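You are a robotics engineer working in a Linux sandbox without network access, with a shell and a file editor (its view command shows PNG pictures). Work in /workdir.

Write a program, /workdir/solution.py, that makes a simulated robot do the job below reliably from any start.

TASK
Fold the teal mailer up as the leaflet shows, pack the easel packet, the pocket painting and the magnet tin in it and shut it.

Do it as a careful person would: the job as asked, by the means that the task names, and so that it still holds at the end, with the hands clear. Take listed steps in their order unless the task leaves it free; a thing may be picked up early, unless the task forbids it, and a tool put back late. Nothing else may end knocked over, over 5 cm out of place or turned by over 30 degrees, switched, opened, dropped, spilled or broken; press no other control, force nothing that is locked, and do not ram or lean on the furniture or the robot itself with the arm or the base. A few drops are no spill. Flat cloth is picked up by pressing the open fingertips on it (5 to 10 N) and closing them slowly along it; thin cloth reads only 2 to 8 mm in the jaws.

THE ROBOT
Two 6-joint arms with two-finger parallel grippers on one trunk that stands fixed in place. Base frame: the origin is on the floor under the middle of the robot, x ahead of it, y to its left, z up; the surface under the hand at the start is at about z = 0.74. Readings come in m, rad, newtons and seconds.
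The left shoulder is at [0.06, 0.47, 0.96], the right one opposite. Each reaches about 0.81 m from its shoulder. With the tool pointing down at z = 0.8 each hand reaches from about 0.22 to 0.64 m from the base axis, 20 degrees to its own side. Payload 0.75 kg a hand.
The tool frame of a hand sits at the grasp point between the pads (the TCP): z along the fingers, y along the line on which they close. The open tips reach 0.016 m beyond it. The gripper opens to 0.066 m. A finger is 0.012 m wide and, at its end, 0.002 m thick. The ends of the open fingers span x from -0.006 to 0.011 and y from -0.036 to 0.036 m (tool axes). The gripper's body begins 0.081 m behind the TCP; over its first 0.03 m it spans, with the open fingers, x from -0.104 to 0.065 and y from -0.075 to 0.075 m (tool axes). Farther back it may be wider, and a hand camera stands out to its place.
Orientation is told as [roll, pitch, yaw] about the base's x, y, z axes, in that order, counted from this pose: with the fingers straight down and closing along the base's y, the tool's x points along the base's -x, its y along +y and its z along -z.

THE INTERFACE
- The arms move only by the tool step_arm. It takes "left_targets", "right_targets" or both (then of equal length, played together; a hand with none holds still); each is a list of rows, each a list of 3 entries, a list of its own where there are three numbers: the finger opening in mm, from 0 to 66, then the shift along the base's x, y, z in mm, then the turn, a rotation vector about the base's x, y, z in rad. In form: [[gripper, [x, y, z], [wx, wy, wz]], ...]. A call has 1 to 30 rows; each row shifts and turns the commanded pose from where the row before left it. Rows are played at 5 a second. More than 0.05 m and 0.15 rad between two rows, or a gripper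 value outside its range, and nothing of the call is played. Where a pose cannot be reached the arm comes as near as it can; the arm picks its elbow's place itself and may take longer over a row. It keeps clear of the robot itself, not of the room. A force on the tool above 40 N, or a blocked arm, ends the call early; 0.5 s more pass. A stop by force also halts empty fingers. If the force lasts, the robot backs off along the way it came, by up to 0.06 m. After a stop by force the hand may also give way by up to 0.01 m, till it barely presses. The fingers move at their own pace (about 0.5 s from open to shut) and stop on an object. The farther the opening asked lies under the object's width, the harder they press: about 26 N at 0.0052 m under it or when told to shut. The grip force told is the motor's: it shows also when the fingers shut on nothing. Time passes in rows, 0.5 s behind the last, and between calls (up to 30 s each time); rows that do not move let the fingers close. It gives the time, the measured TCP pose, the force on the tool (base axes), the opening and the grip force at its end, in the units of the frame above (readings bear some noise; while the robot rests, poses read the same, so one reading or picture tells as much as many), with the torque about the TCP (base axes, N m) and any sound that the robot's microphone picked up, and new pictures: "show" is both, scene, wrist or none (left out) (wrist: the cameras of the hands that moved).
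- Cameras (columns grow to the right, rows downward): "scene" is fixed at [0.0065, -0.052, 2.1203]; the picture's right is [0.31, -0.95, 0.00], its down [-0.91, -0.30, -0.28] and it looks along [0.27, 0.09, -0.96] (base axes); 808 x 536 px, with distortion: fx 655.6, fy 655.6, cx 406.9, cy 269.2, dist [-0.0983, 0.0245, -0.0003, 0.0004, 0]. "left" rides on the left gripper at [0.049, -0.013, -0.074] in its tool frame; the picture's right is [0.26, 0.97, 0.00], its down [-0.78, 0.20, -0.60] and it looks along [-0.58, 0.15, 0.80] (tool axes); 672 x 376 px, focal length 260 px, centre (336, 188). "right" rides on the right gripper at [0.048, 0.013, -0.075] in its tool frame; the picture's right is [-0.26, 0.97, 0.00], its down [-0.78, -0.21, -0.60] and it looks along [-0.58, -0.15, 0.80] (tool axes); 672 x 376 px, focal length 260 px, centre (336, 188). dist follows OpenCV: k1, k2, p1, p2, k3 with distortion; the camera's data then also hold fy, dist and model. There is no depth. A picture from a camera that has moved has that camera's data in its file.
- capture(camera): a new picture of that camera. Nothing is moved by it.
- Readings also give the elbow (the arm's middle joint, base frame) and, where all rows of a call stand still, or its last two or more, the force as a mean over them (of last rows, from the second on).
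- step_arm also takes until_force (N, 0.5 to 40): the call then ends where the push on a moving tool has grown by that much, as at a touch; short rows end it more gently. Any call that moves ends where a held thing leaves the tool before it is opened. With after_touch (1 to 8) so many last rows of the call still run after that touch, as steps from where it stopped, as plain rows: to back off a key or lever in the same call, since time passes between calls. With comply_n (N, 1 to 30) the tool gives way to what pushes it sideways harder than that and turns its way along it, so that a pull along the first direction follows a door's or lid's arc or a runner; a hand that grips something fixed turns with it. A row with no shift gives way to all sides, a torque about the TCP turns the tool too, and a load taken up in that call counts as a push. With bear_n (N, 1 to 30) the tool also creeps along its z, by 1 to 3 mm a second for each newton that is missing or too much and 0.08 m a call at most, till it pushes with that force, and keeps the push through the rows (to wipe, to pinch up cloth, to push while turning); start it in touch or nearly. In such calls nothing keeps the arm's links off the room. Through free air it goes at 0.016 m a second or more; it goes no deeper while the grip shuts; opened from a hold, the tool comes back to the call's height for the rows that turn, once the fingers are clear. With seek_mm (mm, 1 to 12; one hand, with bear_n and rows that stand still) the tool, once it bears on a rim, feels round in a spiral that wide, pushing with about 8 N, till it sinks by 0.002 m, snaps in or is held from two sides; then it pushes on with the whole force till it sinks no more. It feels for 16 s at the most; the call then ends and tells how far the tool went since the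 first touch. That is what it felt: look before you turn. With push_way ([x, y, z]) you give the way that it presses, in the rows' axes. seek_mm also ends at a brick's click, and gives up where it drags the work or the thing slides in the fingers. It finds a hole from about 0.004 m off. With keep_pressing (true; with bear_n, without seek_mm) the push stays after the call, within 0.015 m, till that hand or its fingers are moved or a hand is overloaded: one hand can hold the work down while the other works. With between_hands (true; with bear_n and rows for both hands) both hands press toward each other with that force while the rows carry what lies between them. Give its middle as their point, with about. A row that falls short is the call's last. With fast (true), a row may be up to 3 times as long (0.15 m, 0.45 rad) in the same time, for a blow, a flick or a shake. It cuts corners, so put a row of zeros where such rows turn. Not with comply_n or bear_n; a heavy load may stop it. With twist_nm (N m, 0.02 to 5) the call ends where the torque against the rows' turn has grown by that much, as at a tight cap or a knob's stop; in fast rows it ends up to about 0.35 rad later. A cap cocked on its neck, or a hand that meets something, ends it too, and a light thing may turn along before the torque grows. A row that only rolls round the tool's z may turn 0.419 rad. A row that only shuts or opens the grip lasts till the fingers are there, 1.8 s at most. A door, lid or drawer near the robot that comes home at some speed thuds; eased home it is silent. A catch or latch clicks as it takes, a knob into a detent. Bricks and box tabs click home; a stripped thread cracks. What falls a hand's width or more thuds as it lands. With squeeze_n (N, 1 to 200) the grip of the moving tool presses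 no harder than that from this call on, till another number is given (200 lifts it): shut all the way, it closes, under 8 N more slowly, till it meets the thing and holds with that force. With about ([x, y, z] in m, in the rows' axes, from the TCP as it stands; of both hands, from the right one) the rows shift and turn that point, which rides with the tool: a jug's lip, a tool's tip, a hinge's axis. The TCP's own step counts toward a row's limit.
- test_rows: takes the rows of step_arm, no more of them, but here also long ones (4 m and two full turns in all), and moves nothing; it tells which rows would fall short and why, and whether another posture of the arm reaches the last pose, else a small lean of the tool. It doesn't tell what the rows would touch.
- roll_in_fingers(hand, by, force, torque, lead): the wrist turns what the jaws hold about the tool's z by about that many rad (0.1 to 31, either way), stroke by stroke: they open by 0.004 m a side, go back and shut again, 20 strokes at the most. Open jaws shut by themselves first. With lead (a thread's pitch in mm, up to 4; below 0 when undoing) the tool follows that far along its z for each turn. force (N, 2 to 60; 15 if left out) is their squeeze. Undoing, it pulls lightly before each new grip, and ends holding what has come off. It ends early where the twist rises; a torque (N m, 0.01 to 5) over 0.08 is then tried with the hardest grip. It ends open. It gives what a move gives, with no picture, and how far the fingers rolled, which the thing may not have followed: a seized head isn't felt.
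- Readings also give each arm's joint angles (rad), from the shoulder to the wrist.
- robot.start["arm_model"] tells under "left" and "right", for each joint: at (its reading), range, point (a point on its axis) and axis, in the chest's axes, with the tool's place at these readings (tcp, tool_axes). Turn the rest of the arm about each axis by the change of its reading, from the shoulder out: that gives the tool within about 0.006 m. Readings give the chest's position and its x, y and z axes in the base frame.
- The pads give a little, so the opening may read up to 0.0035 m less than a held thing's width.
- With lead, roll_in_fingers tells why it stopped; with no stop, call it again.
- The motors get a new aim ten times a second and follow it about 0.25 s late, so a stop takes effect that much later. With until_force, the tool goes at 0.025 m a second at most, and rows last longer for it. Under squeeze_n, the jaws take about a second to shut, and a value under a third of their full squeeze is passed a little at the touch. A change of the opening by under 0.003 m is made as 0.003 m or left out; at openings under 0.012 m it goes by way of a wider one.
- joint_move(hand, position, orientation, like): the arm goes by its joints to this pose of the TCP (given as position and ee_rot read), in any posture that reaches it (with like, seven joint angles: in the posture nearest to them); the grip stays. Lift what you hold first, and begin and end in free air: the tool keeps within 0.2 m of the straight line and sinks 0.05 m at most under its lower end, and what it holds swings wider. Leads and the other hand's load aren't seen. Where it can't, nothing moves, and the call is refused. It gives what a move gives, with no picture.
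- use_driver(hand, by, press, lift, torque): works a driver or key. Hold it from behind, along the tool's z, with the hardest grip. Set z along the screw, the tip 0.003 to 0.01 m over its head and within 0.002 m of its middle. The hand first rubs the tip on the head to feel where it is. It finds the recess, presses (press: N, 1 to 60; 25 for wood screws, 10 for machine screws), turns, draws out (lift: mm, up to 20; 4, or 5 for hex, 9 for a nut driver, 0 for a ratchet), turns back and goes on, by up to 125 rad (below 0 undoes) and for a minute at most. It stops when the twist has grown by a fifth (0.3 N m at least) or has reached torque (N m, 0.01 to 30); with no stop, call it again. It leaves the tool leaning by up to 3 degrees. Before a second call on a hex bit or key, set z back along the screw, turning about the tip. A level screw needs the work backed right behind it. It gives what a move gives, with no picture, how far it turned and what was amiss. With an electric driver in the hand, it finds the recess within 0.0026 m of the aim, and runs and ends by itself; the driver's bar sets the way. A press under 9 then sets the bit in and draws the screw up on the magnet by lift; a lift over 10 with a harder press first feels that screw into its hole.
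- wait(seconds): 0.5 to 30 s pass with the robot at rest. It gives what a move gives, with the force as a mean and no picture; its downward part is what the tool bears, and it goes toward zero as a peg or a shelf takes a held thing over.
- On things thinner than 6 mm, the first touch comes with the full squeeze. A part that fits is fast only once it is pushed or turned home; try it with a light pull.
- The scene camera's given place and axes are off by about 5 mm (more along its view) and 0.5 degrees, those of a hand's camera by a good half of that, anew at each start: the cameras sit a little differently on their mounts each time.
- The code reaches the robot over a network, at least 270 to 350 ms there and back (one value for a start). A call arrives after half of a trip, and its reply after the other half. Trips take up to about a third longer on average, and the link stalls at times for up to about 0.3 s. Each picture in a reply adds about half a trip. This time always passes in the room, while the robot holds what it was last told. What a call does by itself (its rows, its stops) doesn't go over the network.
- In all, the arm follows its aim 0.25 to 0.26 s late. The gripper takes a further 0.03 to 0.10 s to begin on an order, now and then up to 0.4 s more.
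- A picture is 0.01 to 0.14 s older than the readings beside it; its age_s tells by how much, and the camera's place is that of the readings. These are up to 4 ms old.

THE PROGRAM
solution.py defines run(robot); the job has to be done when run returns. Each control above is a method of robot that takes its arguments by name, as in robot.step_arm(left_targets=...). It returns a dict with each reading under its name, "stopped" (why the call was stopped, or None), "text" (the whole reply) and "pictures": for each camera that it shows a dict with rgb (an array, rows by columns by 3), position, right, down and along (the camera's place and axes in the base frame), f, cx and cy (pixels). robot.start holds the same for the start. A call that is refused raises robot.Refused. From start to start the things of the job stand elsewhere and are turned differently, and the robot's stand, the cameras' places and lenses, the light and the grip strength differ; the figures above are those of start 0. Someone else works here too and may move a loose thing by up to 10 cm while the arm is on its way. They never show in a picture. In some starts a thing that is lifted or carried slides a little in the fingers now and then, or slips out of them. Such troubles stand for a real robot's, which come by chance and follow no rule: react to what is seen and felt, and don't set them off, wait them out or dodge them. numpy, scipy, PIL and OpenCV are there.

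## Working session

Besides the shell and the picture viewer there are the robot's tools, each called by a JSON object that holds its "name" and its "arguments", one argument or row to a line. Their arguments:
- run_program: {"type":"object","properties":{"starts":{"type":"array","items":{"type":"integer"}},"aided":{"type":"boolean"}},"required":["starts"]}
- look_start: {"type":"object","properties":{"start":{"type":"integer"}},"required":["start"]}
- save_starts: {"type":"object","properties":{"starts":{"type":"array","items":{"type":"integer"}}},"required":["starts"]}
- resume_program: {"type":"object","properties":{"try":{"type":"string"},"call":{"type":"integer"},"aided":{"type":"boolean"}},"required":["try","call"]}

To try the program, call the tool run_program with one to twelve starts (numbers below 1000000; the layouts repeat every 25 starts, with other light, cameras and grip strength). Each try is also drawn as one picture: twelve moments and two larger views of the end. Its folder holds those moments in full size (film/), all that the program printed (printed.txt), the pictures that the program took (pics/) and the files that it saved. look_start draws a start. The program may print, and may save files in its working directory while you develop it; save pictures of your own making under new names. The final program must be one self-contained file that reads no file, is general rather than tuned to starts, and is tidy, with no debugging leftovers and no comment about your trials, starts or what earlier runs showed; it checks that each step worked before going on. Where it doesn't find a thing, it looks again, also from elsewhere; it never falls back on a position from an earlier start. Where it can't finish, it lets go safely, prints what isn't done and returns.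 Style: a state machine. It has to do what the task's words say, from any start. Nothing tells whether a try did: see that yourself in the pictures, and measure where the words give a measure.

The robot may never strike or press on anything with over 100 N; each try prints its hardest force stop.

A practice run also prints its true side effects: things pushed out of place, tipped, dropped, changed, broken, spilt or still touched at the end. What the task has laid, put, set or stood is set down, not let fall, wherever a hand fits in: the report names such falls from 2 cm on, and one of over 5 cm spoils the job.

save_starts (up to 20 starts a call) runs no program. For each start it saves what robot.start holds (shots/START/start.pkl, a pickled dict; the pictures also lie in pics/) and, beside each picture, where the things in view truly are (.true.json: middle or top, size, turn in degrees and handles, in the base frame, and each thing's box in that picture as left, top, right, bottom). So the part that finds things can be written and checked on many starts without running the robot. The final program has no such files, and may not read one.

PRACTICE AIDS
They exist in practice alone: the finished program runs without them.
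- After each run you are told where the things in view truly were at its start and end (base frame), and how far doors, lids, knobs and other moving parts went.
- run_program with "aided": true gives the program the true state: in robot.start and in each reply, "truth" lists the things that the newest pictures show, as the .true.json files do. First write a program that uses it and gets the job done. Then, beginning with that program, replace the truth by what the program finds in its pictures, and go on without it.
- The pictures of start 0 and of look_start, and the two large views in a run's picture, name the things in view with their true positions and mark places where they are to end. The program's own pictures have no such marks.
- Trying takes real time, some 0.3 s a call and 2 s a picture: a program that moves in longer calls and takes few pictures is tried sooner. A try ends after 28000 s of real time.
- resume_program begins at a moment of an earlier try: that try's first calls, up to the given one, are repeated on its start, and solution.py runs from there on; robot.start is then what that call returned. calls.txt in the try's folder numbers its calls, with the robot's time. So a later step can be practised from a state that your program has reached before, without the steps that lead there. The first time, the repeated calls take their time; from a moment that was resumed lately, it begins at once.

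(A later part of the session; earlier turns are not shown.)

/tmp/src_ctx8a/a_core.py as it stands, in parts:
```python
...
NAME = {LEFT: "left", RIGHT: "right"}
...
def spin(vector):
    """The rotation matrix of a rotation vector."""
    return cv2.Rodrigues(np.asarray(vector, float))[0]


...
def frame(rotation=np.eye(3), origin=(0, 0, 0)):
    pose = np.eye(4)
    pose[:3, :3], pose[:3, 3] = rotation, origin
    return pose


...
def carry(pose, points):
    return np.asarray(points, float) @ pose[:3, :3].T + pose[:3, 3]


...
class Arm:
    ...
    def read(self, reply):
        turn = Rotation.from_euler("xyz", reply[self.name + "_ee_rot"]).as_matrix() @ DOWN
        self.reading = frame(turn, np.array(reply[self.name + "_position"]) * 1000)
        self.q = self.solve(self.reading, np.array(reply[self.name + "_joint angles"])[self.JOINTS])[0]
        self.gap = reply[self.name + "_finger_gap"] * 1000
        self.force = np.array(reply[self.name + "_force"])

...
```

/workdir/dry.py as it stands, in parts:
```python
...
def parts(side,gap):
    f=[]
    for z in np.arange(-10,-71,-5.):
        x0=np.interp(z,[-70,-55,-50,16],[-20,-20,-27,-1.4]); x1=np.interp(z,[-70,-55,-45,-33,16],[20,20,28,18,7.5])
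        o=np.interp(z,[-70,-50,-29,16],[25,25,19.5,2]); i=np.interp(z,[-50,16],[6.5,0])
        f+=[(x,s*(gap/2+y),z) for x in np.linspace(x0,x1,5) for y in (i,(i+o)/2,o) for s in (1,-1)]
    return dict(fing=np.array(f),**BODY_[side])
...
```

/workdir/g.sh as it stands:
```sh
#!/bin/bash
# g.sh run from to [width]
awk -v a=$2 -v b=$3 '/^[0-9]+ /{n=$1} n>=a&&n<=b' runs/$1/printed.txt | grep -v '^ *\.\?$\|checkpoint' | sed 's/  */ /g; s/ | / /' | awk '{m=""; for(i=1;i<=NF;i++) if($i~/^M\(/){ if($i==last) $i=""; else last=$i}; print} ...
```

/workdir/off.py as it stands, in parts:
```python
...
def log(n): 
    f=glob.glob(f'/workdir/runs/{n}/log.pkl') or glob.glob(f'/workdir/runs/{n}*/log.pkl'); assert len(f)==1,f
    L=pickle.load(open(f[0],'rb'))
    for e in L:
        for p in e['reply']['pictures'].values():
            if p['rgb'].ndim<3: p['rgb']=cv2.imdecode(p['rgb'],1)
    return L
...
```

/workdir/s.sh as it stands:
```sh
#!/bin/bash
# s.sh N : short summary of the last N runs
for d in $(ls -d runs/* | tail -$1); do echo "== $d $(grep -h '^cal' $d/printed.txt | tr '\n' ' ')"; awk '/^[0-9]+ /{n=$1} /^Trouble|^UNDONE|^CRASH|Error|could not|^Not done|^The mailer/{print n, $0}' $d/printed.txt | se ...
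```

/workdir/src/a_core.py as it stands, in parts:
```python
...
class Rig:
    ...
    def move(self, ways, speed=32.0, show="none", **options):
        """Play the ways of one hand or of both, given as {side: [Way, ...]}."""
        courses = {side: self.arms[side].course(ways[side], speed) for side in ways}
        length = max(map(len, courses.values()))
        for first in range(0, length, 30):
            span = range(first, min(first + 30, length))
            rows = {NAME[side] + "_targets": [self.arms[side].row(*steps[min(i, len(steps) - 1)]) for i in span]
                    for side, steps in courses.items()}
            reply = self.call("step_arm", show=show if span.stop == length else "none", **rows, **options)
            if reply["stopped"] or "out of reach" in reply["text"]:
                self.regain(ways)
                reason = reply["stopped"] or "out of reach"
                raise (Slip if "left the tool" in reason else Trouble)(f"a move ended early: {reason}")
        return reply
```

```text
truly, at the end (base frame, m): teal mailer middle [0.406, 0.003, 0.75], turned -89.0 degrees; easel packet middle [0.485, -0.289, 0.757], turned -116.0 degrees; teal mailer inside top [0.41, 0.003, 0.752], turned -89.0 degrees; pocket painting middle [0.281, 0.312, 0.757], turned -45.0 degrees; magnet tin middle [0.482, 0.27, 0.757], turned -4.0 degrees; teal mailer front wall middle [0.318, 0.002, 0.755], turned to 7.2 degrees (shut 90.0, open 0.0); teal mailer left back ear middle [0.466, 0.089, 0.791], turned to 89.7 degrees (shut 90.0, open 0.0); teal mailer back wall middle [0.485, 0.004, 0.774], turned to 43.7 degrees (shut 90.0, open 0.0); teal mailer right front ear middle [0.32, -0.107, 0.755], turned to 0.0 degrees (shut 90.0, open 0.0); teal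 mailer left outer wall middle [0.405, 0.126, 0.75], turned to 0.0 degrees (shut 90.0, open 0.0); packing board middle [0.408, -0.05, 0.744], turned -90.0 degrees; teal mailer left front ear middle [0.318, 0.111, 0.755], turned to 0.1 degrees (shut 90.0, open 0.0); teal mailer left wall top middle [0.404, 0.164, 0.75], turned to -0.0 degrees (shut 90.0, open 0.0); teal mailer right back ear middle [0.468, -0.081, 0.791], turned to 90.0 degrees (shut 90.0, open 0.0); teal mailer lid middle [0.548, 0.005, 0.834], turned to -0.1 degrees (shut 90.0, open 0.0); teal mailer right outer wall middle [0.407, -0.12, 0.75], turned to 0.0 degrees (shut 90.0, open 0.0)
truly, parts that move: teal mailer front wall turns from 90 (shut) to 0 (open) degrees: 0 at the start, 0 to 22.7 on the way, 7.2 at the end; teal mailer right front ear turns from 90 (shut) to 0 (open) degrees: -0 at the start, -0 to -0 on the way, 0 at the end; teal mailer right outer wall turns from 90 (shut) to 0 (open) degrees: 0 at the start, 0 to 0 on the way, 0 at the end; teal mailer left wall top turns from 90 (shut) to 0 (open) degrees: -0 at the start, -0 to -0 on the way, -0 at the end; teal mailer left front ear turns from 90 (shut) to 0 (open) degrees: -0 at the start, -0 to 0.1 on the way, 0.1 at the end; teal mailer left inner wall turns from 90 (shut) to 0 (open) degrees: -0 at the start, -0 to -0 on the way, 0 at the end; teal mailer left outer wall turns from 90 (shut) to 0 (open) degrees: 0 at the start, 0 to 0 on the way, 0 at the end; teal mailer right wall top turns from 90 (shut) to 0 (open) degrees: -0 at the start, -0 to -0 on the way, 0 at the end
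                                                                                                                                                                                                                                                                                                                                                                                                                                                                                                                                                                                                                                                                                                                                                                                                                                                                                                                                                                                                                                                                                                                                                                                                                                                                                                                                                                                                                                                                                                                                                                                                                                                                                                                                                                                                                                                                                                                                                                                                                                                                                                                                                                                                                                                                                                                                                                                                                                                                                                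                                                                                                  .

start 20: the program ran to its end; ended at 177 s after 64 calls; force stops 0; side effects: none; picture: runs/057_start20/film.png
truly, at the start (base frame, m): teal mailer middle [0.278, -0.093, 0.75], turned -91.0 degrees; easel packet middle [0.43, -0.305, 0.757], turned -86.0 degrees; teal mailer inside top [0.282, -0.093, 0.752], turned -91.0 degrees; pocket painting middle [0.436, 0.213, 0.757], turned -9.0 degrees; magnet tin middle [0.5, 0.12, 0.757], turned -119.0 degrees; teal mailer left inner wall middle [0.282, 0.105, 0.75], turned to -0.0 degrees (shut 90.0, open 0.0); teal mailer left wall top middle [0.282, 0.068, 0.75], turned to -0.0 degrees (shut 90.0, open 0.0); teal mailer left outer wall middle [0.281, 0.03, 0.75], turned to 0.0 degrees (shut 90.0, open 0.0); teal mailer left back ear middle [0.367, 0.014, 0.75], turned to 0.0 degrees (shut 90.0, open 0.0); teal mailer back wall middle [0.367, -0.095, 0.75], turned to -0.0 degrees (shut 90.0, open 0.0); teal mailer right back ear middle [0.363, -0.203, 0.75], turned to 0.0 degrees (shut 90.0, open 0.0); teal mailer right outer wall middle [0.275, -0.216, 0.75], turned to 0.0 degrees (shut 90.0, open 0.0); packing board middle [0.358, -0.094, 0.744], turned -91.0 degrees; teal mailer left lid wing middle [0.455, 0.006, 0.75], turned to 0.0 degrees (shut 90.0, open 0.0); teal mailer left front ear middle [0.193, 0.018, 0.75], turned to -0.0 degrees (shut 90.0, open 0.0); teal mailer right wall top middle [0.275, -0.253, 0.75], turned to -0.0 degrees (shut 90.0, open 0.0)
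truly, at the end (base frame, m): teal mailer middle [0.278, -0.093, 0.75], turned -91.0 degrees; easel packet middle [0.438, -0.355, 0.757], turned -86.0 degrees; teal mailer inside top [0.282, -0.093, 0.752], turned -91.0 degrees; pocket painting middle [0.52, 0.215, 0.757], turned -11.0 degrees; magnet tin middle [0.542, 0.066, 0.757], turned -119.0 degrees; teal mailer left lid wing middle [0.456, 0.006, 0.75], turned to 0.0 degrees (shut 90.0, open 0.0); teal mailer tuck flap middle [0.537, -0.098, 0.75], turned to -0.0 degrees (shut 90.0, open 0.0); teal mailer left back ear middle [0.368, 0.014, 0.75], turned to 0.0 degrees (shut 90.0, open 0.0); teal mailer lid middle [0.454, -0.097, 0.75], turned to 0.0 degrees (shut 90.0, open 0.0); mailer leaflet middle [0.726, -0.063, 0.873], turned -96.0 degrees; teal mailer right back ear middle [0.363, -0.203, 0.75], turned to 0.0 degrees (shut 90.0, open 0.0); teal mailer right lid wing middle [0.451, -0.199, 0.75], turned to 0.0 degrees (shut 90.0, open 0.0); teal mailer right wall top middle [0.275, -0.254, 0.75], turned to 0.0 degrees (shut 90.0, open 0.0); teal mailer right inner wall middle [0.274, -0.291, 0.75], turned to 0.0 degrees (shut 90.0, open 0.0); teal mailer right outer wall middle [0.276, -0.216, 0.75], turned to -0.0 degrees (shut 90.0, open 0.0); teal mailer back wall middle [0.367, -0.095, 0.75], turned to -0.0 degrees (shut 90.0, open 0.0)
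truly, parts that move: teal mailer left inner wall turns from 90 (shut) to 0 (open) degrees: -0 at the start, -0 to -0 on the way, 0 at the end; teal mailer left wall top turns from 90 (shut) to 0 (open) degrees: -0 at the start, -0 to -0 on the way, 0 at the end; teal mailer left outer wall turns from 90 (shut) to 0 (open) degrees: 0 at the start, 0 to 0 on the way, -0 at the end; teal mailer left back ear turns from 90 (shut) to 0 (open) degrees: 0 at the start, 0 to 0 on the way, 0 at the end; teal mailer back wall turns from 90 (shut) to 0 (open) degrees: -0 at the start, -0 to -0 on the way, -0 at the end; teal mailer right back ear turns from 90 (shut) to 0 (open) degrees: 0 at the start, 0 to 0 on the way, 0 at the end; teal mailer right outer wall turns from 90 (shut) to 0 (open) degrees: 0 at the start, 0 to 0 on the way, -0 at the end; teal mailer left lid wing turns from 90 (shut) to 0 (open) degrees: 0 at the start, 0 to 0 on the way, 0 at the end
                                                                                                                                                                                                                                                                                                                                                                                                                                                                                                                                                                                                                                                                                                                                                                                                                                                                                                                                                                                                                                                                                                                                                                                                                                                                                                                                                                                                                                                                                 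                                                                                                                                                                                                                                                                                                                                                                                                                                                                                                                                                                                                                                                                                                                                                                                                                                                                                                                                                                                                                                                                                                                 .
```

```bash
cd /workdir; ./s.sh 12 | uniq -f1
```

```text
== runs/057_start10 cal 12 miss 1.5 (291,-2) 
359  'pack the magnet tin, the pocket painting and the easel packet': the easel packet does not lie in the mailer.
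470 UNDONE []
== runs/057_start12 cal 12 miss 1.9 (337,-93) 
443 UNDONE []
== runs/057_start16 cal 12 miss 3.5 (339,127) 
183  'raise the right side wall': a move ended early: stopped in row 4 (right hand): the force on the tool passed its limit at 50 
418 UNDONE []
== runs/057_start19 cal 12 miss 1.5 (323,-51) 
19  'make room for the folding': the pocket painting has moved.
174  'raise the front wall': a pose is out of the right arm's reach.
178 The right hand could not draw back: a pose is out of the right arm's reach.
191  'raise the front wall': the finger did not get down to the board.
211 UNDONE ['raise the front wall', 'fold the front ears', 'raise the right side wall', 'roll the right side wall in', 'raise the 
== runs/057_start20 cal 11 miss 2.1 (276,-90) 
42  'make room for the folding': the magnet tin has moved.
52  'make room for the folding': a pose is out of the left arm's reach.
64 UNDONE ['make room for the folding', 'fold the back ears', 'raise the back wall', 'raise the front wall', 'fold the front ears'
== runs/057_start24 cal 12 miss 1.8 (322,116) 
133  'raise the front wall': joint_move was refused: it found no way there; nothing moved.
140 The left hand could not draw back: a move ended early: out of reach.
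164  'raise the front wall': joint_move was refused: it found no way there; nothing moved.
169 The left hand could not draw back: joint_move was refused: it found no way there; nothing moved.
171 The right hand could not draw back: joint_move was refused: it found no way there; nothing moved.
176  'raise the front wall': the easel packet has moved.
176 UNDONE ['raise the front wall', 'fold the front ears', 'raise the right side wall', 'roll the right side wall in', 'raise the 
== runs/057_start29 cal 12 miss 1.5 (280,60) 
410 UNDONE []
== runs/057_start3 cal 10 miss 5.4 (328,38) 
29  'make room for the folding': the easel packet has moved.
154  'raise the front wall': a pose is out of the right arm's reach.
179 UNDONE ['raise the front wall', 'fold the front ears', 'raise the right side wall', 'roll the right side wall in', 'raise the 
== runs/057_start31 cal 12 miss 1.8 (281,-45) 
362  'fold the lid's wings and tuck flap': a wing does not stay in.
419 UNDONE []
== runs/057_start33 cal 12 miss 1.8 (275,5) 
396 UNDONE []
== runs/057_start5 cal 12 miss 2.1 (329,71) 
410 UNDONE []
== runs/057_start7 cal 12 miss 2.2 (341,-23) 
18  'make room for the folding': the pocket painting is not where it was seen.
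436 UNDONE []
```

```bash
cd /workdir && ./g.sh 057_start3 138 179 170; cat dev.py | head -60
```

```text
138 slide_by_ear r(98,-80,39) e(-2,2,1) F(-5,-5,0) g1.9 M(402,6)y0 
139 r(47,-84,38) e(0,1,1) F(4,3,0) g50.5 
140 r(33,-83,94) e(0,2,-1) F(6,6,-1) g50.5 
 see (404,3)y0 B=44 
141 withdraw r(32,-83,110) e(1,1,0) F(1,0,-2) g50.5 
142 r(-66,-155,136) e(-1,0,1) F(3,5,-2) g66.0 
 see (400,2)y0 LFE=-4[0] 
143 - l(-65,156,131) e(0,1,-4) F(-3,3,0) g66.0 
 see (403,1)y1 LFE=-4[0] 
144 hold l(6,32,20) e(0,3,-3) F(0,0,2) g66.0 
145 l(7,32,6) e(1,3,3) F(-6,7,33) g66.0 
146 lift_front r(-67,-156,138) e(-2,-1,3) F(2,2,-1) g66.0 
 see (403,2)y0 LFE=-4[0] RFE=-3[0] 
147 r(-119,-71,69) e(1,-1,-1) F(-2,-4,0) g30.1 
148 r(-117,-37,17) e(-1,-4,-2) F(-1,-1,2) g30.1 
149 r(-117,-36,6) e(-1,-3,2) F(-1,-3,12) g30.1 
150 l(7,31,6) e(1,3,3) F(11,6,33) g66.0 r(-105,-32,7) e(3,1,2) F(-18,-11,5) g32.2 
151 r(-92,-32,43) e(-7,1,-7) F(-17,-9,6) g31.9  F=37
152 
153 l(7,30,6) e(1,2,3) F(-6,7,29) g66.0 r(-108,-34,53) e(-2,0,-1) F(3,6,-3) g30.1  F=16
154 r(-126,-60,69) e(-1,0,-1) F(3,6,-2) g66.0 
 see (402,0)y1 F=17 LFE=-4[0] 
Trouble in the step 'raise the front wall': a pose is out of the right arm's reach.
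155 back_off l(9,31,6) e(2,1,3) F(-7,9,14) g66.0 M(403,4)y0 
156 l(9,30,6) e(2,0,3) F(-7,8,12) g66.0 M(404,4)y0 
157 l(10,47,60) e(0,1,-4) F(6,-5,-2) g66.0 
158 l(13,46,123) e(3,-1,-2) F(0,1,-3) g66.0 
159 r(-126,-57,69) e(-1,-1,-1) F(2,4,-1) g66.0 
160 r(-126,-58,69) e(-1,-1,-1) F(1,4,-2) g66.0 
161 r(-130,-62,130) e(0,1,1) F(0,0,-3) g66.0 
162 r(-130,-62,132) e(1,0,2) F(-1,-1,-1) g66.0 
163 look_over l(-60,175,199) e(0,0,-1) F(4,-4,-1) g66.0 r(-61,-173,205) e(-1,2,5) F(1,2,-1) g66.0 
 see (405,1)y0 F=17 LFE=-3[0] RFE=-1 
164 find_things l(28,299,224) e(2,0,-3) F(-6,2,-1) g66.0 r(25,-301,225) e(1,0,-1) F(-4,-2,-1) g66.0 
 find magnet 1.00 (491,293,8) y1 [(490,294,8) y65 t0]
 find magnet 0.00 (770,-144,8) y1 [(490,294,8) y65 t0]
 find pocket 0.85 (436,393,8) y-113 [(435,394,8) y-113 t0]
 find pocket 0.32 (515,-48,8) y165 [(435,394,8) y-113 t0]
 find easel 0.62 (699,257,8) y2 [(449,-317,8) y28 t0]
 find easel 0.77 (449,-322,8) y28 [(449,-317,8) y28 t0]
-- raise_front_wall
165 - l(-66,156,131) e(-1,1,-4) F(0,0,2) g66.0 
 see (404,0)y0 LFE=-4[0] 
166 hold l(5,30,19) e(-1,1,-4) F(0,-1,2) g66.0 
167 l(6,30,6) e(0,1,3) F(-3,3,33) g65.7 
Trouble in the step 'raise the front wall': a pose is out of the right arm's reach.
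168 back_off l(6,30,6) e(0,1,3) F(-5,6,13) g65.7 M(404,3)y0 
169 l(6,30,6) e(0,1,3) F(-6,6,12) g65.7 
170 l(5,46,60) e(0,1,-4) F(5,-5,-2) g66.0 
171 l(7,46,124) e(2,0,-1) F(0,1,-2) g66.0 
172 r(28,-300,226) e(4,0,0) F(-2,-1,-1) g66.0 
173 r(28,-300,226) e(4,0,0) F(-2,0,0) g66.0 
174 r(29,-300,226) e(1,0,0) F(-5,-2,-1) g66.0 
175 look_over l(-61,174,199) e(-1,-1,-1) F(4,-5,0) g66.0 r(-61,-175,197) e(-1,0,-3) F(1,0,2) g66.0 
 see (406,0)y0 F=13 LFE=-5[0] RFE=-7[0] 
176 find_things l(-57,431,188) e(-1,1,-4) F(-4,-1,-1) g66.0 r(-56,-429,192) e(0,1,0) F(-1,2,0) g66.0 
 find magnet 0.99 (487,295,8) y0 [(490,294,8) y65 t0]
 find magnet 0.00 (220,-580,8) y0 [(490,294,8) y65 t0]
 find pocket 0.84 (433,393,8) y-113 [(435,394,8) y-113 t0]
 find pocket 0.17 (442,-318,8) y-151 [(435,394,8) y-113 t0]
 find easel 0.59 (397,392,8) y-112 [(449,-317,8) y28 t0]
 find easel 0.87 (446,-323,8) y28 [(449,-317,8) y28 t0]
-- raise_front_wall
177 - l(-64,155,133) e(1,0,-2) F(-4,4,-1) g66.0 
 see (406,-3)y0 LFE=-5[0] 
178 hold l(6,29,19) e(0,0,-4) F(1,-1,2) g66.0 
179 l(6,29,6) e(0,0,3) F(-5,5,31) g65.7 
Trouble in the step 'raise the front wall': a pose is out of the right arm's reach.
UNDONE ['raise the front wall', 'fold the front ears', 'raise the right side wall', 'roll the right side wall in', 'raise the left side wall and roll it in', 'pack the ma


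# ======================= development harness (not part of the final program)
import pickle, base64, zlib, traceback, sys
np.set_printoptions(suppress=True,linewidth=220,precision=1)
SH={'front wall':'F','back wall':'B','lid':'Lid','tuck flap':'T','left outer wall':'LO','left wall top':'LT','left inner wall':'LI','right outer wall':'RO','right wall top':'RT','right inner wall':'RI','left front ear':'LFe','left back ear':'LBe','right front ear':'RFe','right back ear':'RBe','left lid wing':'LW','right lid wing':'RW'}
DEV={'n':0,'log':[],'job':None,'quiet':False}
def I3(v): return '('+','.join(str(int(round(x))) for x in v)+')'
def truth_line(r):
    o=''
    for t in r.get('truth',[]):
        if t['name']=='teal mailer': o=f"M{I3(np.array(t['centre'][:2])*1000)}y{t['yaw']+90:.0f}"+(f" TILT{t['tilt']} " if t['tilt'] else ' ')+o
        if 'now' in t and abs(t['now']-DEV.setdefault('last',{}).get(t['name'],0))>1.4: o+=f"{SH[t['name'][12:]]}={t['now']:.0f} "; DEV['last'][t['name']]=t['now']
    return o
def step_name():
    f=sys._getframe(2); n='-'
    while f:
        if f.f_code.co_varnames[:1]==('hand',) or f.f_code.co_name in ('hold','back_off','find_things','look_over','withdraw'): n=f.f_code.co_name; break
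        f=f.f_back
    new=n!=DEV.get('step'); DEV['step']=n; return n if new else ''
_call=Rig.call
def dev_call(self,control,**a):
    DEV['n']+=1
    r=_call(self,control,**a); job=DEV['job']; s=''
    P=np.eye(4) if job.mailer.pose is None else inverse(job.mailer.pose)
    for side,arm in self.arms.items():
        if arm.name+'_targets' in a or a.get('hand')==arm.name:
            p=carry(P@arm.true_pose(),TIP); s+=f" {arm.name[0]}{I3(p)} e{I3(p-carry(P@arm.true_pose(arm.aimed),TIP))} F{I3(arm.force)} g{arm.gap:.1f}"
    ex=[l for l in r['text'].split('\n') if not l.startswith(('left_','right_','time','chest','left joints','right joints','stops so','picture')) and l.strip()]
    if not DEV['quiet'] or r['stopped']: print(DEV['n'],step_name()+s,'|',truth_line(r),ex or '')
    DEV['log'].append(dict(n=DEV['n'],control=control,args=a,reply={**r,'pictures':{k:{**p,'rgb':cv2.imencode('.png',p['rgb'])[1]} for k,p in r['pictures'].items()}},state=snapshot()))
    return r
Rig.call=dev_call
AB={k:''.join(w[0].upper() for w in k.split()) for k in CREASES}; AB.update(lid='Lid',flap='T')
_update=Mailer.update
def dev_update(self,views,guesses):
    if DEV.get('dry'):
        self.angles.update({k:v[0] for k,v in guesses.items()}); return 0
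    DEV['log'][-1]['update']=(self.pose,dict(self.angles),set(self.locked),guesses)
    try: return _update(self,views,guesses)
    finally:
        a=self.angles; T={t['name'][12:]:t['now'] for t in DEV['job'].rig.reply.get('truth',[]) if 'now' in t}
        def tr(c): return next((f"[{v:.0f}]" for k,v in T.items() if SH[k].upper()==AB[c].upper() and abs(v-a[c])>3),'')
        q=np.mean([Sight(v).misfit(stacked(self.pose,a)) for v in views])
        print('   see',I3(self.pose[:2,3])+f"y{yaw_of(self.pose):.0f}",*[f"{AB[c]}={a[c]:.0f}"+tr(c) for c in CREASES if c in guesses or tr(c)],f'misfit {q:.2f}' if q>.15 else '')
Mailer.update=dev_update
_cal=calibrate
def calibrate(s,p):
    r=_cal(s,p); print('cal',len(s),f'miss {r[1]:.1f}',I3(r[0][:2,3])); return r
_find=find_thing
def find_thing(thing,view,plane,reach):
    if DEV.get('dry'): return 0.9,DEV['things'][thing.name]
    sc,P=_find(thing,view,plane,reach); t=[t for t in DEV['job'].rig.reply.get('truth',[]) if t['name']==thing.name]
    print(f"   find {thing.name[:6]} {sc:.2f}",I3(P[:3,3]-[0,0,BOARD_Z+8]),f"y{yaw_of(P):.0f}",*[f"[{I3(np.array(k['centre'])*1000-[0,0,BOARD_Z])} y{k['yaw']:.0f} t{k['tilt']}]" for k in t]); return sc,P
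def snapshot():
    job=DEV['job']
    return pickle.dumps(dict(n=DEV['n'],clicks=job.rig.clicks,job={**job.mailer.__dict__,**{k:v for k,v in job.__dict__.items() if k not in ('rig','mailer','left','right')}},arms={k:v.__dict__ for k,v in job.rig.arms.items()}))
def checkpoint(name):
    open(f'ck_{name}.pkl','wb').write(snapshot()); print('== checkpoint',name,'call',DEV['n'])
def wait(t): DEV['job'].rig.call('wait',seconds=t)
```

```bash
cd /workdir && ./g.sh 057_start19 158 211 170 | grep -v " find "; echo; ./g.sh 057_start24 118 176 260 | grep -v " find "
```

```text
158 r(33,-84,93) e(-1,1,-3) F(5,6,-2) g50.2 M(406,3)y0 
 see (403,1)y0 B=44 
159 withdraw r(34,-84,108) e(0,0,-2) F(1,0,-3) g50.2 
160 r(-68,-156,135) e(-3,-1,0) F(4,5,-1) g66.0 
 see (402,1)y0 LFE=-4[0] RFE=-3[0] 
161 - l(-65,155,132) e(0,0,-3) F(-3,4,0) g66.0 
 see (403,0)y1 LFE=-4[0] RFE=-3[0] 
162 hold l(6,29,22) e(0,0,0) F(0,-1,1) g66.0 
163 l(6,28,5) e(0,-1,2) F(3,-3,24) g66.0 
164 lift_front r(-68,-156,137) e(-3,-1,2) F(-4,-3,0) g66.0 
 see (403,1)y0 LFE=-4[0] RFE=-3[0] 
165 r(-121,-70,67) e(-1,0,-3) F(-2,-4,1) g29.9 
166 r(-117,-37,14) e(-1,-4,-6) F(1,0,2) g29.9 
167 r(-116,-37,5) e(0,-3,1) F(-3,-8,15) g29.9 
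168 l(6,26,5) e(0,-1,2) F(14,0,27) g65.5 r(-106,-33,5) e(2,1,1) F(-20,-10,7) g32.5 
169 r(-101,-33,29) e(-16,1,-21) F(-18,-6,2) g32.0 M(406,3)y1 F=23 
170 
171 l(6,27,5) e(-1,-1,2) F(4,-3,29) g65.5 r(-112,-35,44) e(-5,-2,-10) F(1,6,-1) g29.9  F=7
172 r(-127,-62,60) e(-2,-2,-10) F(2,5,-2) g66.0 
 see (400,0)y0 F=9 LFE=-4[0] 
173 raise_front r(-113,-46,25) e(-2,-4,23) F(-1,-6,1) g29.9  ['right hand out of reach, approached as far as the arm can: row 4 (row 4: joint 6 at its end (1 is at the sh
174 l(8,28,5) e(0,0,0) F(0,2,4) g65.5 
Trouble in the step 'raise the front wall': a pose is out of the right arm's reach.
175 back_off l(8,28,5) e(0,0,1) F(-2,1,2) g65.8 
176 l(8,28,5) e(0,0,1) F(-1,1,1) g66.0 
177 l(6,46,60) e(-3,1,-3) F(6,-5,-2) g66.0 
178 l(6,46,124) e(0,0,-1) F(0,0,-3) g66.0 
The right hand could not draw back: a pose is out of the right arm's reach.
179 look_over l(-62,174,201) e(-2,-1,1) F(4,-5,1) g66.0 r(-64,-170,233) e(-4,5,33) F(-1,0,-3) g66.0 
 see (402,2)y0 F=5 LFE=-3 RFE=-4[0] 
180 find_things l(30,300,225) e(0,2,-1) F(-6,3,-2) g66.0 r(24,-298,254) e(-2,4,28) F(-5,-2,-3) g66.0 
181 l(-50,430,192) e(-1,1,1) F(5,0,0) g66.0 r(-58,-429,221) e(-3,2,30) F(4,0,1) g66.0 
182 l(100,381,193) e(0,3,2) F(-6,2,-1) g66.0 r(93,-380,218) e(-2,3,27) F(-6,-1,-2) g66.0 
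183 l(-1,260,203) e(-1,2,2) F(6,-4,1) g66.0 r(-7,-260,230) e(-3,2,29) F(5,3,0) g66.0 
184 l(-71,299,202) e(-1,0,1) F(5,-3,1) g66.0 r(-75,-301,231) e(-1,0,30) F(4,2,0) g66.0 
-- raise_front_wall
185 - l(-66,156,133) e(-1,1,-2) F(0,0,2) g66.0 
 see (404,0)y0 
186 hold l(7,30,23) e(1,1,0) F(0,-1,2) g66.0 
187 l(6,30,5) e(0,1,2) F(2,-1,25) g65.8 
188 lift_front r(-69,-153,162) e(-4,2,27) F(1,0,2) g66.0 
 see (403,1)y0 
189 r(-120,-67,98) e(0,3,28) F(-2,-5,1) g29.9 
190 r(-118,-35,45) e(-2,-2,26) F(0,-1,1) g29.9 
191 r(-118,-35,28) e(-1,-1,24) F(1,1,1) g29.9 
Trouble in the step 'raise the front wall': the finger did not get down to the board.
192 back_off l(7,29,5) e(0,1,2) F(-3,4,10) g66.0 
193 l(7,29,5) e(0,1,2) F(-3,5,9) g66.0 
194 l(6,44,62) e(-2,0,-2) F(5,-6,-2) g66.0 
195 l(5,45,125) e(-1,1,0) F(1,1,-3) g66.0 
196 r(-119,-37,26) e(-3,-4,22) F(-2,-4,1) g29.9 
197 r(-119,-37,27) e(-3,-3,22) F(-1,-4,1) g29.9 
198 r(-139,-38,110) e(-2,0,27) F(1,0,-3) g29.9 
199 r(-139,-34,155) e(0,4,30) F(0,1,-3) g29.9 
200 look_over l(-62,175,201) e(-2,0,1) F(4,-5,1) g66.0 r(-64,-170,239) e(-4,5,39) F(-5,-2,-2) g66.0 
 see (402,2)y0 F=5 LFE=-3[0] RFE=-4[0] 
201 find_things l(-50,429,189) e(-1,1,-2) F(-4,1,-1) g66.0 r(-56,-428,218) e(-1,3,27) F(0,1,1) g66.0 
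202 l(99,380,192) e(-1,2,1) F(-5,1,-1) g66.0 r(92,-380,219) e(-3,3,28) F(-6,-1,-2) g66.0 
203 l(1,259,203) e(1,0,2) F(5,-4,1) g66.0 r(-7,-258,231) e(-3,4,29) F(6,3,1) g66.0 
204 l(-70,299,203) e(0,0,1) F(4,-3,1) g66.0 r(-76,-302,231) e(-2,0,29) F(4,2,1) g66.0 
-- raise_front_wall
205 - l(-65,156,134) e(0,1,-1) F(2,0,2) g66.0 
 see (404,0)y1 LFE=-3[0] 
206 hold l(5,31,24) e(-1,2,1) F(2,-1,2) g66.0 
207 l(5,30,5) e(-1,1,2) F(2,-1,25) g66.0 
208 lift_front r(-69,-154,161) e(-4,1,26) F(1,0,2) g66.0 
 see (403,2)y0 LFE=-3[0] 
209 r(-122,-67,96) e(-2,3,26) F(-2,-5,1) g29.9 
210 r(-119,-35,46) e(-2,-2,27) F(1,-1,2) g29.9 
211 r(-119,-36,27) e(-3,-3,23) F(0,-1,0) g29.9 
Trouble in the step 'raise the front wall': the finger did not get down to the board.
UNDONE ['raise the front wall', 'fold the front ears', 'raise the right side wall', 'roll the right side wall in', 'raise the left side wall and roll it in', 'pack the ma

118 r(47,-88,33) e(-2,-3,-5) F(4,3,-2) g49.7 M(408,0)y0 
119 r(36,-86,95) e(1,-1,-1) F(5,5,-1) g49.7 
 see (403,1)y0 B=42 
120 withdraw r(37,-86,109) e(2,0,-1) F(-1,0,-4) g49.7 
121 r(-65,-155,135) e(0,0,0) F(4,4,-1) g65.5 
 see (402,1)y0 LFE=-4[0] 
122 - l(-65,156,133) e(0,1,-2) F(-4,4,0) g66.1 
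 see (403,1)y1 LFE=-4[0] 
123 hold l(6,32,20) e(0,3,-3) F(0,0,2) g66.1 
124 l(5,31,4) e(-1,2,1) F(2,-1,28) g66.1 
125 lift_front r(-66,-154,134) e(-1,1,-1) F(-4,-2,0) g65.5 
 see (404,1)y0 LFE=-4[0] RFE=-3[0] 
126 r(-118,-72,69) e(2,-2,-1) F(-1,-4,1) g29.7 
127 r(-116,-37,17) e(0,-4,-2) F(0,0,2) g29.7 
128 r(-117,-37,4) e(0,-4,0) F(-1,-2,10) g29.4 
129 l(5,30,4) e(-1,1,1) F(15,2,26) g65.5 r(-107,-35,5) e(1,-2,1) F(-18,-9,5) g32.5 
130 r(-105,-35,19) e(-19,-2,-30) F(-17,-4,-2) g32.2  F=13 ['right hand out of reach, approached as far as the arm can: row 10 (row 10: the arm would meet the other arm; short by 0.004 m and 0.017 rad)']
131 l(4,32,5) e(0,1,1) F(-3,4,0) g66.1 M(410,-1)y1 F=-0 
132 r(-58,-52,27) e(-1,1,0) F(1,2,0) g29.7 
133 l(4,30,4) e(-2,1,1) F(7,7,22) g66.1  ['left hand out of reach, approached as far as the arm can: row 2 (row 2: the arm would meet the other arm; short by 0.01 m and 0.017 rad)']
Trouble in the step 'raise the front wall': joint_move was refused: it found no way there; nothing moved.
135 back_off l(4,30,4) e(0,0,0) F(8,6,24) g66.1 
136 l(4,30,4) e(0,0,0) F(8,7,23) g66.1 
137 l(-44,42,22) e(-48,-3,-40) F(5,-6,-4) g66.1 M(389,-1)y4 B=41 
138 l(-82,38,73) e(-38,-4,-52) F(3,-5,-2) g66.1  ['left hand out of reach, approached as far as the arm can: row 4 (row 4: the arm would meet the other arm; short by 0.016 m and 0.0 rad)']
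139 l(-82,38,73) e(0,-1,0) F(0,-2,-1) g66.1 
140 r(-57,-53,27) e(0,0,0) F(0,1,-1) g29.7 
The left hand could not draw back: a move ended early: out of reach.
141 r(-57,-53,27) e(0,0,0) F(1,1,-1) g29.7 
142 r(-57,-53,27) e(0,0,0) F(0,1,-1) g29.7 
143 r(-68,-61,72) e(0,-7,-14) F(1,1,-10) g29.7 
144 r(-66,-60,125) e(2,1,0) F(0,1,-3) g29.7 
145 look_over l(-62,174,199) e(-2,-1,-1) F(4,-5,1) g66.1 r(-60,-175,200) e(0,0,0) F(5,4,1) g65.5 
 see (384,0)y4 F=-0 LFE=-3[0] RFE=-4[0] 
146 find_things l(69,297,225) e(1,1,-2) F(-4,1,-2) g66.1 r(24,-303,227) e(1,0,1) F(-5,-2,0) g65.5 
-- raise_front_wall
147 - l(-27,228,132) e(0,0,-3) F(1,0,2) g66.1 
148 pinch_ear r(37,-84,96) e(1,1,0) F(-4,-4,0) g49.7 
 see (384,0)y4 B=40 RFE=-4[0] 
149 r(51,-85,38) e(0,0,0) F(-5,-6,1) g49.7 
150 r(51,-85,38) e(0,0,0) F(-4,-4,2) g1.8 M(390,-1)y4 
151 slide_by_ear r(65,-89,38) e(0,0,0) F(-6,-6,1) g1.8 M(409,-1)y0 
152 r(50,-86,36) e(-1,-1,-2) F(3,3,0) g50.0 
153 r(37,-86,94) e(1,-1,-2) F(5,4,-1) g50.0 
 see (404,-1)y0 B=40 RFE=-4[0] 
154 withdraw r(38,-85,109) e(1,0,-1) F(0,1,-3) g50.0 
155 r(-66,-155,135) e(-1,0,0) F(4,4,-2) g66.1 
 see (403,0)y0 LFE=-3[0] RFE=-4[0] 
156 - l(-64,155,133) e(1,0,-2) F(-3,4,0) g66.1 
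 see (404,0)y1 LFE=-4[0] RFE=-4[0] 
157 hold l(6,30,21) e(0,1,-2) F(1,-1,1) g66.1 
158 l(5,30,4) e(-1,1,1) F(4,-4,27) g66.1 
159 lift_front r(-66,-154,134) e(-1,1,-1) F(-4,-2,0) g66.1 
 see (404,0)y0 LFE=-4[0] RFE=-4[0] 
160 r(-119,-71,68) e(1,-1,-2) F(-2,-4,1) g30.1 
161 r(-116,-35,18) e(0,-2,-2) F(0,0,2) g30.1 
162 r(-116,-35,4) e(0,-2,0) F(-3,-4,9) g29.7 
163 l(4,29,4) e(-1,-1,1) F(14,2,26) g65.1 r(-107,-32,5) e(1,1,1) F(-20,-8,6) g33.3 
164 r(-107,-32,5) e(-21,2,-45) F(-20,-9,8) g33.3  ['right hand out of reach, approached as far as the arm can: row 2 (row 2: the arm would meet the other arm; short by 0.016 m and 0.017 rad)']
Trouble in the step 'raise the front wall': joint_move was refused: it found no way there; nothing moved.
166 back_off l(4,29,4) e(0,0,0) F(15,1,26) g65.1 
167 l(4,29,4) e(0,0,0) F(14,2,26) g65.1 
168 l(-56,49,12) e(-61,5,-51) F(4,-5,-3) g66.1 M(438,8)y12 B=39 
169 l(-107,49,62) e(-51,0,-63) F(4,-5,-2) g66.1  ['left hand out of reach, approached as far as the arm can: row 5 (row 5: the arm would meet the other arm; short by 0.016 m and 0.0 rad)']
The left hand could not draw back: joint_move was refused: it found no way there; nothing moved.
171 r(-61,-45,10) e(25,-12,-40) F(-3,-2,0) g30.4  ['right hand out of reach, approached as far as the arm can: row 1 (row 1: the arm would meet the other arm; short by 0.032 m and 0.052 rad)']
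The right hand could not draw back: joint_move was refused: it found no way there; nothing moved.
173 look_over l(-65,175,205) e(-5,0,5) F(4,-5,0) g66.1 r(-47,-182,171) e(13,-7,-29) F(-4,-2,-1) g66.1 M(435,7)y12 
 see (430,8)y12 F=-1 LFE=-0 RFE=-2 
174 find_things l(6,431,193) e(-3,2,2) F(-1,0,-1) g66.1 r(-150,-424,150) e(19,-11,-41) F(0,0,2) g66.1 
175 pick r(101,-261,34) e(18,-17,-39) F(-5,-3,2) g66.1 
176 r(115,-258,28) e(34,-16,0) F(-17,-9,34) g66.1 
Trouble in the step 'raise the front wall': the easel packet has moved.
UNDONE ['raise the front wall', 'fold the front ears', 'raise the right side wall', 'roll the right side wall in', 'raise the left side wall and roll it in', 'pack the magnet tin, the pocket painting and the easel packet', "fold the lid's wings and tuck flap",
```

```bash
cd /workdir && cat off.py | head -30; sed -n 1,200p dry.py; python - <<'EOF'
import pickle,numpy as np
np.set_printoptions(precision=2,suppress=True)
for run,ns in (('057_start19',[172,173]),('057_start24',[130,133,138,164,171])):
    L=pickle.load(open(f'/workdir/runs/{run}/log.pkl','rb'))
    for e in L:
        if e['n'] in ns:
            print(e['n'],[l for l in e['reply']['text'].split('\n') if 'reach' in l or 'row' in l],e['reply']['stopped'],e['reply']['right_joint angles'],{k:len(v) for k,v in e['args'].items() if 'targ' in k})
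    S=pickle.loads(L[-1]['state']); print(S['arms'][-1]['range'].T,S['arms'][-1]['errors'])
EOF
```

```text
import pickle,time,glob,sys
exec(''.join(open(f).read() for f in sorted(glob.glob('/workdir/src/*.py'))))
np.set_printoptions(suppress=True,linewidth=200,precision=2)
def start(s): return pickle.load(open(f'/workdir/shots/{s%25}/start.pkl','rb'))
def log(n): 
    f=glob.glob(f'/workdir/runs/{n}/log.pkl') or glob.glob(f'/workdir/runs/{n}*/log.pkl'); assert len(f)==1,f
    L=pickle.load(open(f[0],'rb'))
    for e in L:
        for p in e['reply']['pictures'].values():
            if p['rgb'].ndim<3: p['rgb']=cv2.imdecode(p['rgb'],1)
    return L
TN={'front wall':'front','back wall':'back','tuck flap':'flap'}
def tname(n):
    n=n[12:]; return TN.get(n,n.replace(' wall top',' top').replace(' wall','').replace('lid wing','wing'))
def arms_of(e):
    st=pickle.loads(e['state']); A={}
    for k,d in st['arms'].items(): A[k]=Arm.__new__(Arm); A[k].__dict__.update(d)
    return A,st['job']
def views_of(e):
    A,_=arms_of(e); return [View(e['reply']['pictures'][a.name],a) for a in A.values() if a.name in e['reply'].get('pictures',{})]
def truths(L,ang=None):
    """per call (pose, angles) from truth, carried forward"""
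    ang=dict(ang or {c:arms_of(L[0])[1]['angles'][c] for c in CREASES}); pose=None; out={}
    for e in L:
        for t in e['reply'].get('truth',[]):
            if t['name']=='teal mailer': pose=frame(rz(t['yaw']+90),[*(np.array(t['centre'][:2])*1000),BOARD_Z])
            if 'now' in t: ang[tname(t['name'])]=t['now']
        out[e['n']]=(pose,dict(ang))
    return out
def overlay(view,pose,angles,txt=''):
# kinematic dry run of solution.py (built with a STATE): reach + clearances per move
import sys,os
exec(open('/workdir/solution.py').read())
def boxpts(x,y,z,st=7):
    g=[np.linspace(a,b,max(2,int(abs(b-a)/st)+1)) for a,b in (x,y,z)]
    P=np.stack(np.meshgrid(*g,indexing='ij'),-1); m=np.zeros(P.shape[:3],bool); m[[0,-1]]=1; m[:,[0,-1]]=1; m[:,:,[0,-1]]=1
    return P[m]
def parts(side,gap):
    f=[]
    for z in np.arange(-10,-71,-5.):
        x0=np.interp(z,[-70,-55,-50,16],[-20,-20,-27,-1.4]); x1=np.interp(z,[-70,-55,-45,-33,16],[20,20,28,18,7.5])
        o=np.interp(z,[-70,-50,-29,16],[25,25,19.5,2]); i=np.interp(z,[-50,16],[6.5,0])
        f+=[(x,s*(gap/2+y),z) for x in np.linspace(x0,x1,5) for y in (i,(i+o)/2,o) for s in (1,-1)]
    return dict(fing=np.array(f),**BODY_[side])
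BODY_={s:dict(rail=boxpts((-28,28),(-75,75),(-98,-72)),d405=boxpts((-115,-60),(-24,24),(-138,-92)),cam=boxpts((40,65),(-s*13-18,-s*13+18),(-95,-70)),wrist=boxpts((-30,30),(-30,30),(-220,-98),12)) for s in (1,-1)}
def panel_dist(P,pose,outline):
    L=carry(inverse(pose),P); a=outline; b=np.roll(a,-1,0); d=b-a
    t=np.clip(((L[:,None,:2]-a)*d).sum(2)/(d*d).sum(1),0,1); e=np.linalg.norm(L[:,None,:2]-a-t[...,None]*d,axis=2).min(1)
    x,y=L[:,:1],L[:,1:2]; ins=(((a[:,1]>y)!=(b[:,1]>y))&(x<d[:,0]*(y-a[:,1])/(d[:,1]+1e-9)+a[:,0])).sum(1)%2==1
    return np.hypot(np.where(ins,0,e),np.maximum(abs(L[:,2]-1.45)-1.45,0)).min()
def dry_move(self,ways,speed=32.,show='none',**o):
    job=DEV['job'].mailer; C={s:self.arms[s].course(ways[s],speed) for s in ways}; n=max(map(len,C.values())); near={}; Q={s:[] for s in C}
    def note(k,d,lim):
        if d<lim: near[k]=min(near.get(k,99),round(float(d)))
    seq=DEV.pop('seq',None) or [job.angles]
    for i in range(n):
        if DEV.get('fast') and i<n-1:
            for s in C: Q[s].append(C[s][min(i,len(C[s])-1)][0])
            continue
        MP=DEV['blank'] if job.pose is None else job.pose; PP=panel_poses(MP,seq[min(len(seq)-1,int((i+.5)/n*len(seq)))])
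        for s in C: self.arms[s].row(*C[s][min(i,len(C[s])-1)]); self.arms[s].q=self.arms[s].aimed; self.arms[s].gap=self.arms[s].gap_aimed or 5.5; self.clicks=2; Q[s].append(self.arms[s].q)
        G={s:{k:carry(a.true_pose(),v) for k,v in parts(s,a.gap_aimed).items()} for s,a in self.arms.items()}
        from scipy.spatial import cKDTree
        note('hands',cKDTree(np.vstack(list(G[1].values()))).query(np.vstack(list(G[-1].values())))[0].min(),35)
        for s in (G if len(seq)>2 else C):
            for k,P in G[s].items():
                if s not in C: k='IDLE'+k
                note(k+'/board',P[:,2].min()-BOARD_Z,8 if k=='fing' else 20); note(k+'/plate',np.maximum(P[:,0]-178,P[:,2]-836).min(),15)
                for name,p in PANELS.items():
                    if not DEV.get('fast'): note(k+'/'+name,panel_dist(P,PP[name],p.outline),3 if k=='fing' else 10)
    DEV['n']+=1
    note('WRIST%',100*min(q[4] for s in C for q in Q[s]),33); note('ELBOW%',100*min(q[2] for s in C for q in Q[s]),55)
    step_name(); fn=DEV['step']
    if DEV.get('fast'): near.pop('fing/board',0)
    DEV['rows']=DEV.get('rows',0)+n+4
    print(DEV['n'],fn,*[f"{NAME[s][0]}{carry(inverse(MP)@self.arms[s].true_pose(),TIP).round()} ro{Q[s][-1][5]:.1f}" for s in C],near or '')
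    return self.reply
_on=Hand.on
def dry_on(self,name,point,**o):
    DEV.setdefault('seq',[]).append({**self.mailer.angles,**{self.part(k):v for k,v in o.items()}}); return _on(self,name,point,**o)
Hand.on=dry_on; Hand.view=lambda s: None
def dry_call(self,c,**a):
    for arm in self.arms.values(): arm.q=arm.aimed
    return self.reply
Rig.move=dry_move; Rig.call=dry_call; DEV['dry']=True
def in_hand(h,t,held): return held
def checkpoint(n): pass
_aside=set_aside
def set_aside(hand,thing,pose,goal,others):
    print('ASIDE',thing.name[:5],I3(pose[:2,3]),round(yaw_of(pose)),'->',I3(goal[:2,3]),round(yaw_of(goal)),'.'); _aside(hand,thing,pose,goal,others); DEV['things'][thing.name]=goal
LY=pickle.load(open('/workdir/LY.pkl','rb'))
def search_blank(v): return DEV['blank']
def fit_blank(v,g): return 1,1
def calibrate(s,p): return p,1
Hand.view=lambda s: namedtuple('V','arm')(s.arm)
os.chdir('/tmp'); DEV['fast']=len(sys.argv)>2
for s in map(int,sys.argv[1:] or [22]):
    class R: start=pickle.load(open(f'/workdir/shots/{s}/start.pkl','rb'))
    P=lambda t,z,d=0: frame(rz(t['yaw']+d),[*(np.array(t['centre'][:2])*1000),BOARD_Z+z])
    DEV.update(n=0,rows=0,blank=P(LY[s]['teal mailer'],0,90),things={t.name:P(LY[s][t.name],16) for t in THINGS}); print('#### layout',s,I3(DEV['blank'][:2,3]),'.')
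    run(R); print('rows',DEV['rows'])
172 [] None [1.159, 0.459, 0.0, 1.778, -0.236, 0.709, 2.709] {'right_targets': 2}
173 ['right hand out of reach, approached as far as the arm can: row 4 (row 4: joint 6 at its end (1 is at the shoulder); short by 0.01 m and 0.052 rad)'] None [1.218, 0.606, 0.0, 1.686, -0.466, 0.731, 3.063] {'right_targets': 6}
[[-3.05 -1.82  0.03 -3.05 -1.83 -3.05]
 [ 3.05  1.22  3.11  3.05  2.2   3.05]] [-0.25 -0.13  0.55  0.05  0.85  0.83 -0.01 -0.95  1.86  0.09 -0.01 -0.03
  0.31 -0.57 -2.22 -0.09 -0.19 -0.21]
130 ['right hand out of reach, approached as far as the arm can: row 10 (row 10: the arm would meet the other arm; short by 0.004 m and 0.017 rad)'] None [1.112, 0.691, 0.0, 1.494, -0.162, 0.901, 2.728] {'right_targets': 20}
133 ['left hand out of reach, approached as far as the arm can: row 2 (row 2: the arm would meet the other arm; short by 0.01 m and 0.017 rad)'] None [1.021, 0.686, 0.0, 1.478, -0.19, 0.888, 2.726] {'left_targets': 2}
138 ['left hand out of reach, approached as far as the arm can: row 4 (row 4: the arm would meet the other arm; short by 0.016 m and 0.0 rad)'] None [1.019, 0.686, 0.0, 1.478, -0.19, 0.888, 2.726] {'left_targets': 4}
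164 ['right hand out of reach, approached as far as the arm can: row 2 (row 2: the arm would meet the other arm; short by 0.016 m and 0.017 rad)'] None [1.143, 0.71, 0.0, 1.529, -0.265, 0.826, 2.841] {'right_targets': 20}
171 ['right hand out of reach, approached as far as the arm can: row 1 (row 1: the arm would meet the other arm; short by 0.032 m and 0.052 rad)'] None [1.061, 0.712, 0.0, 1.513, -0.305, 0.803, 2.843] {'right_targets': 1}
[[-3.05 -1.82  0.03 -3.05 -1.83 -3.05]
 [ 3.05  1.22  3.11  3.05  2.2   3.05]] [ 0.55 -0.13 -0.25 -0.37  0.49 -0.3  -0.84 -2.32  0.33  0.07  0.33  0.07
 -1.75  2.09  4.88  0.2  -0.02  0.01]
```

```bash
cd /workdir && cat > t16.py <<'EOF'
# commanded-pose clearance between the hands in logged runs
exec(open('off.py').read())
src=open('dry.py').read(); exec(src[src.index('def boxpts'):src.index('def panel_dist')])
from scipy.spatial import cKDTree
def clear(C,G):
    P={s:{k:carry(C[s],v) for k,v in parts(s,G[s]).items()} for s in C}
    best=(999,)
    for a,pa in P[1].items():
        T=cKDTree(pa)
        for b,pb in P[-1].items():
            d=T.query(pb,distance_upper_bound=60)[0].min()
            if d<best[0]: best=(round(d),a,b)
    return best
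for run in sys.argv[1:]:
    L=pickle.load(open(f'runs/{run}/log.pkl','rb')); out=[]
    for p,e in zip(L,L[1:]):
        if e['control']!='step_arm': continue
        S=pickle.loads(p['state'])['arms']; C={s:S[s]['command'].copy() for s in S}; G={s:S[s]['gap_aimed'] for s in S}
        if np.linalg.norm(C[1][:3,3]-C[-1][:3,3])>330: continue
        n=max(len(v) for k,v in e['args'].items() if 'targ' in k); res=[]
        for i in range(n):
            for s in C:
                r=e['args'].get(NAME[s]+'_targets')
                if r: C[s]=frame(spin(r[i][2])@C[s][:3,:3],C[s][:3,3]+r[i][1]); G[s]=r[i][0]
            res.append(clear(C,G) if np.linalg.norm(C[1][:3,3]-C[-1][:3,3])<220 else (999,))
        m=[l[l.index(': row'):][:20] for l in e['reply']['text'].split('\n') if 'out of reach' in l]
        if m: print(run,e['n'],m,[r[0] for r in res],min(res))
        elif min(res)[0]<22: out.append((e['n'],*min(res)))
    print(run,str(out).replace("'",'').replace(', ',' '))
EOF
python t16.py 057_start24 057_start19 057_start3 057_start33 057_start5 057_start16 056_start1
```

```text
057_start24 130 [': row 10 (row 10: th'] [2, 2, 1, 2, 2, 2, 2, 1, 1, 1, 1, 1, 1, 2, 1, 1, 1, 1, 1, 0] (0, 'cam', 'fing')
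057_start24 133 [': row 2 (row 2: the '] [1, 1] (1, 'cam', 'fing')
057_start24 138 [': row 4 (row 4: the '] [16, 18, 18, 22] (16, 'fing', 'cam')
057_start24 164 [': row 2 (row 2: the '] [2, 2, 1, 3, 2, 2, 2, 1, 1, 1, 1, 1, 1, 2, 1, 1, 1, 1, 1, 0] (0, 'cam', 'fing')
057_start24 169 [': row 5 (row 5: the '] [8, 15, 19, 17, 20] (8, 'fing', 'cam')
057_start24 171 [': row 1 (row 1: the '] [7] (7, 'cam', 'wrist')
057_start24 [(36 1 rail d405) (38 21 rail d405) (42 16 rail d405) (44 16 rail d405) (65 13 cam rail) (66 11 cam fing) (128 19 rail cam) (129 1 cam fing) (135 1 wrist cam) (136 9 rail cam) (137 11 rail cam) (141 4 fing cam) (142 4 fing cam) (143 2 cam cam) (144 5 cam cam) (145 11 cam cam) (162 19 rail cam) (163 1 cam fing) (166 0 cam fing) (167 3 cam rail) (168 5 cam rail) (173 0 cam cam)]
057_start19 173 [': row 4 (row 4: join'] [999, 999, 53, 44, 35, 32] (32, 'rail', 'cam')
057_start19 [(75 0 d405 rail) (77 20 d405 rail) (81 16 d405 rail) (83 16 d405 rail) (104 15 rail cam) (105 14 fing cam) (168 0 wrist cam) (169 0 cam fing) (171 7 wrist cam) (192 19 rail rail) (193 19 rail rail)]
057_start3 [(57 2 rail d405) (63 20 rail d405) (65 20 rail d405) (150 4 cam fing) (151 7 cam fing) (153 21 wrist cam)]
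057_start33 [(25 14 rail d405) (55 13 cam rail) (127 1 rail cam) (128 6 cam fing) (268 21 d405 rail) (269 11 d405 rail) (270 2 d405 rail)]
057_start5 [(36 1 rail d405) (42 21 rail d405) (44 21 rail d405) (66 20 cam fing) (129 2 cam fing) (130 4 cam fing) (132 21 wrist cam) (228 18 rail d405) (260 19 rail rail) (261 20 rail rail) (269 21 d405 rail) (270 12 d405 rail) (271 4 d405 rail) (272 3 d405 rail) (273 21 d405 rail)]
057_start16 [(28 5 rail d405) (58 18 cam rail) (121 6 rail cam) (122 13 cam fing) (248 20 rail d405) (290 18 d405 rail) (291 10 d405 rail) (292 3 d405 rail)]
056_start1 [(65 11 cam rail) (128 3 rail cam) (129 10 cam fing) (259 14 rail rail) (260 15 rail rail) (261 17 rail rail) (262 17 rail rail) (263 20 rail rail) (264 20 rail rail) (265 16 rail rail) (270 18 d405 rail) (271 6 d405 rail)]
```

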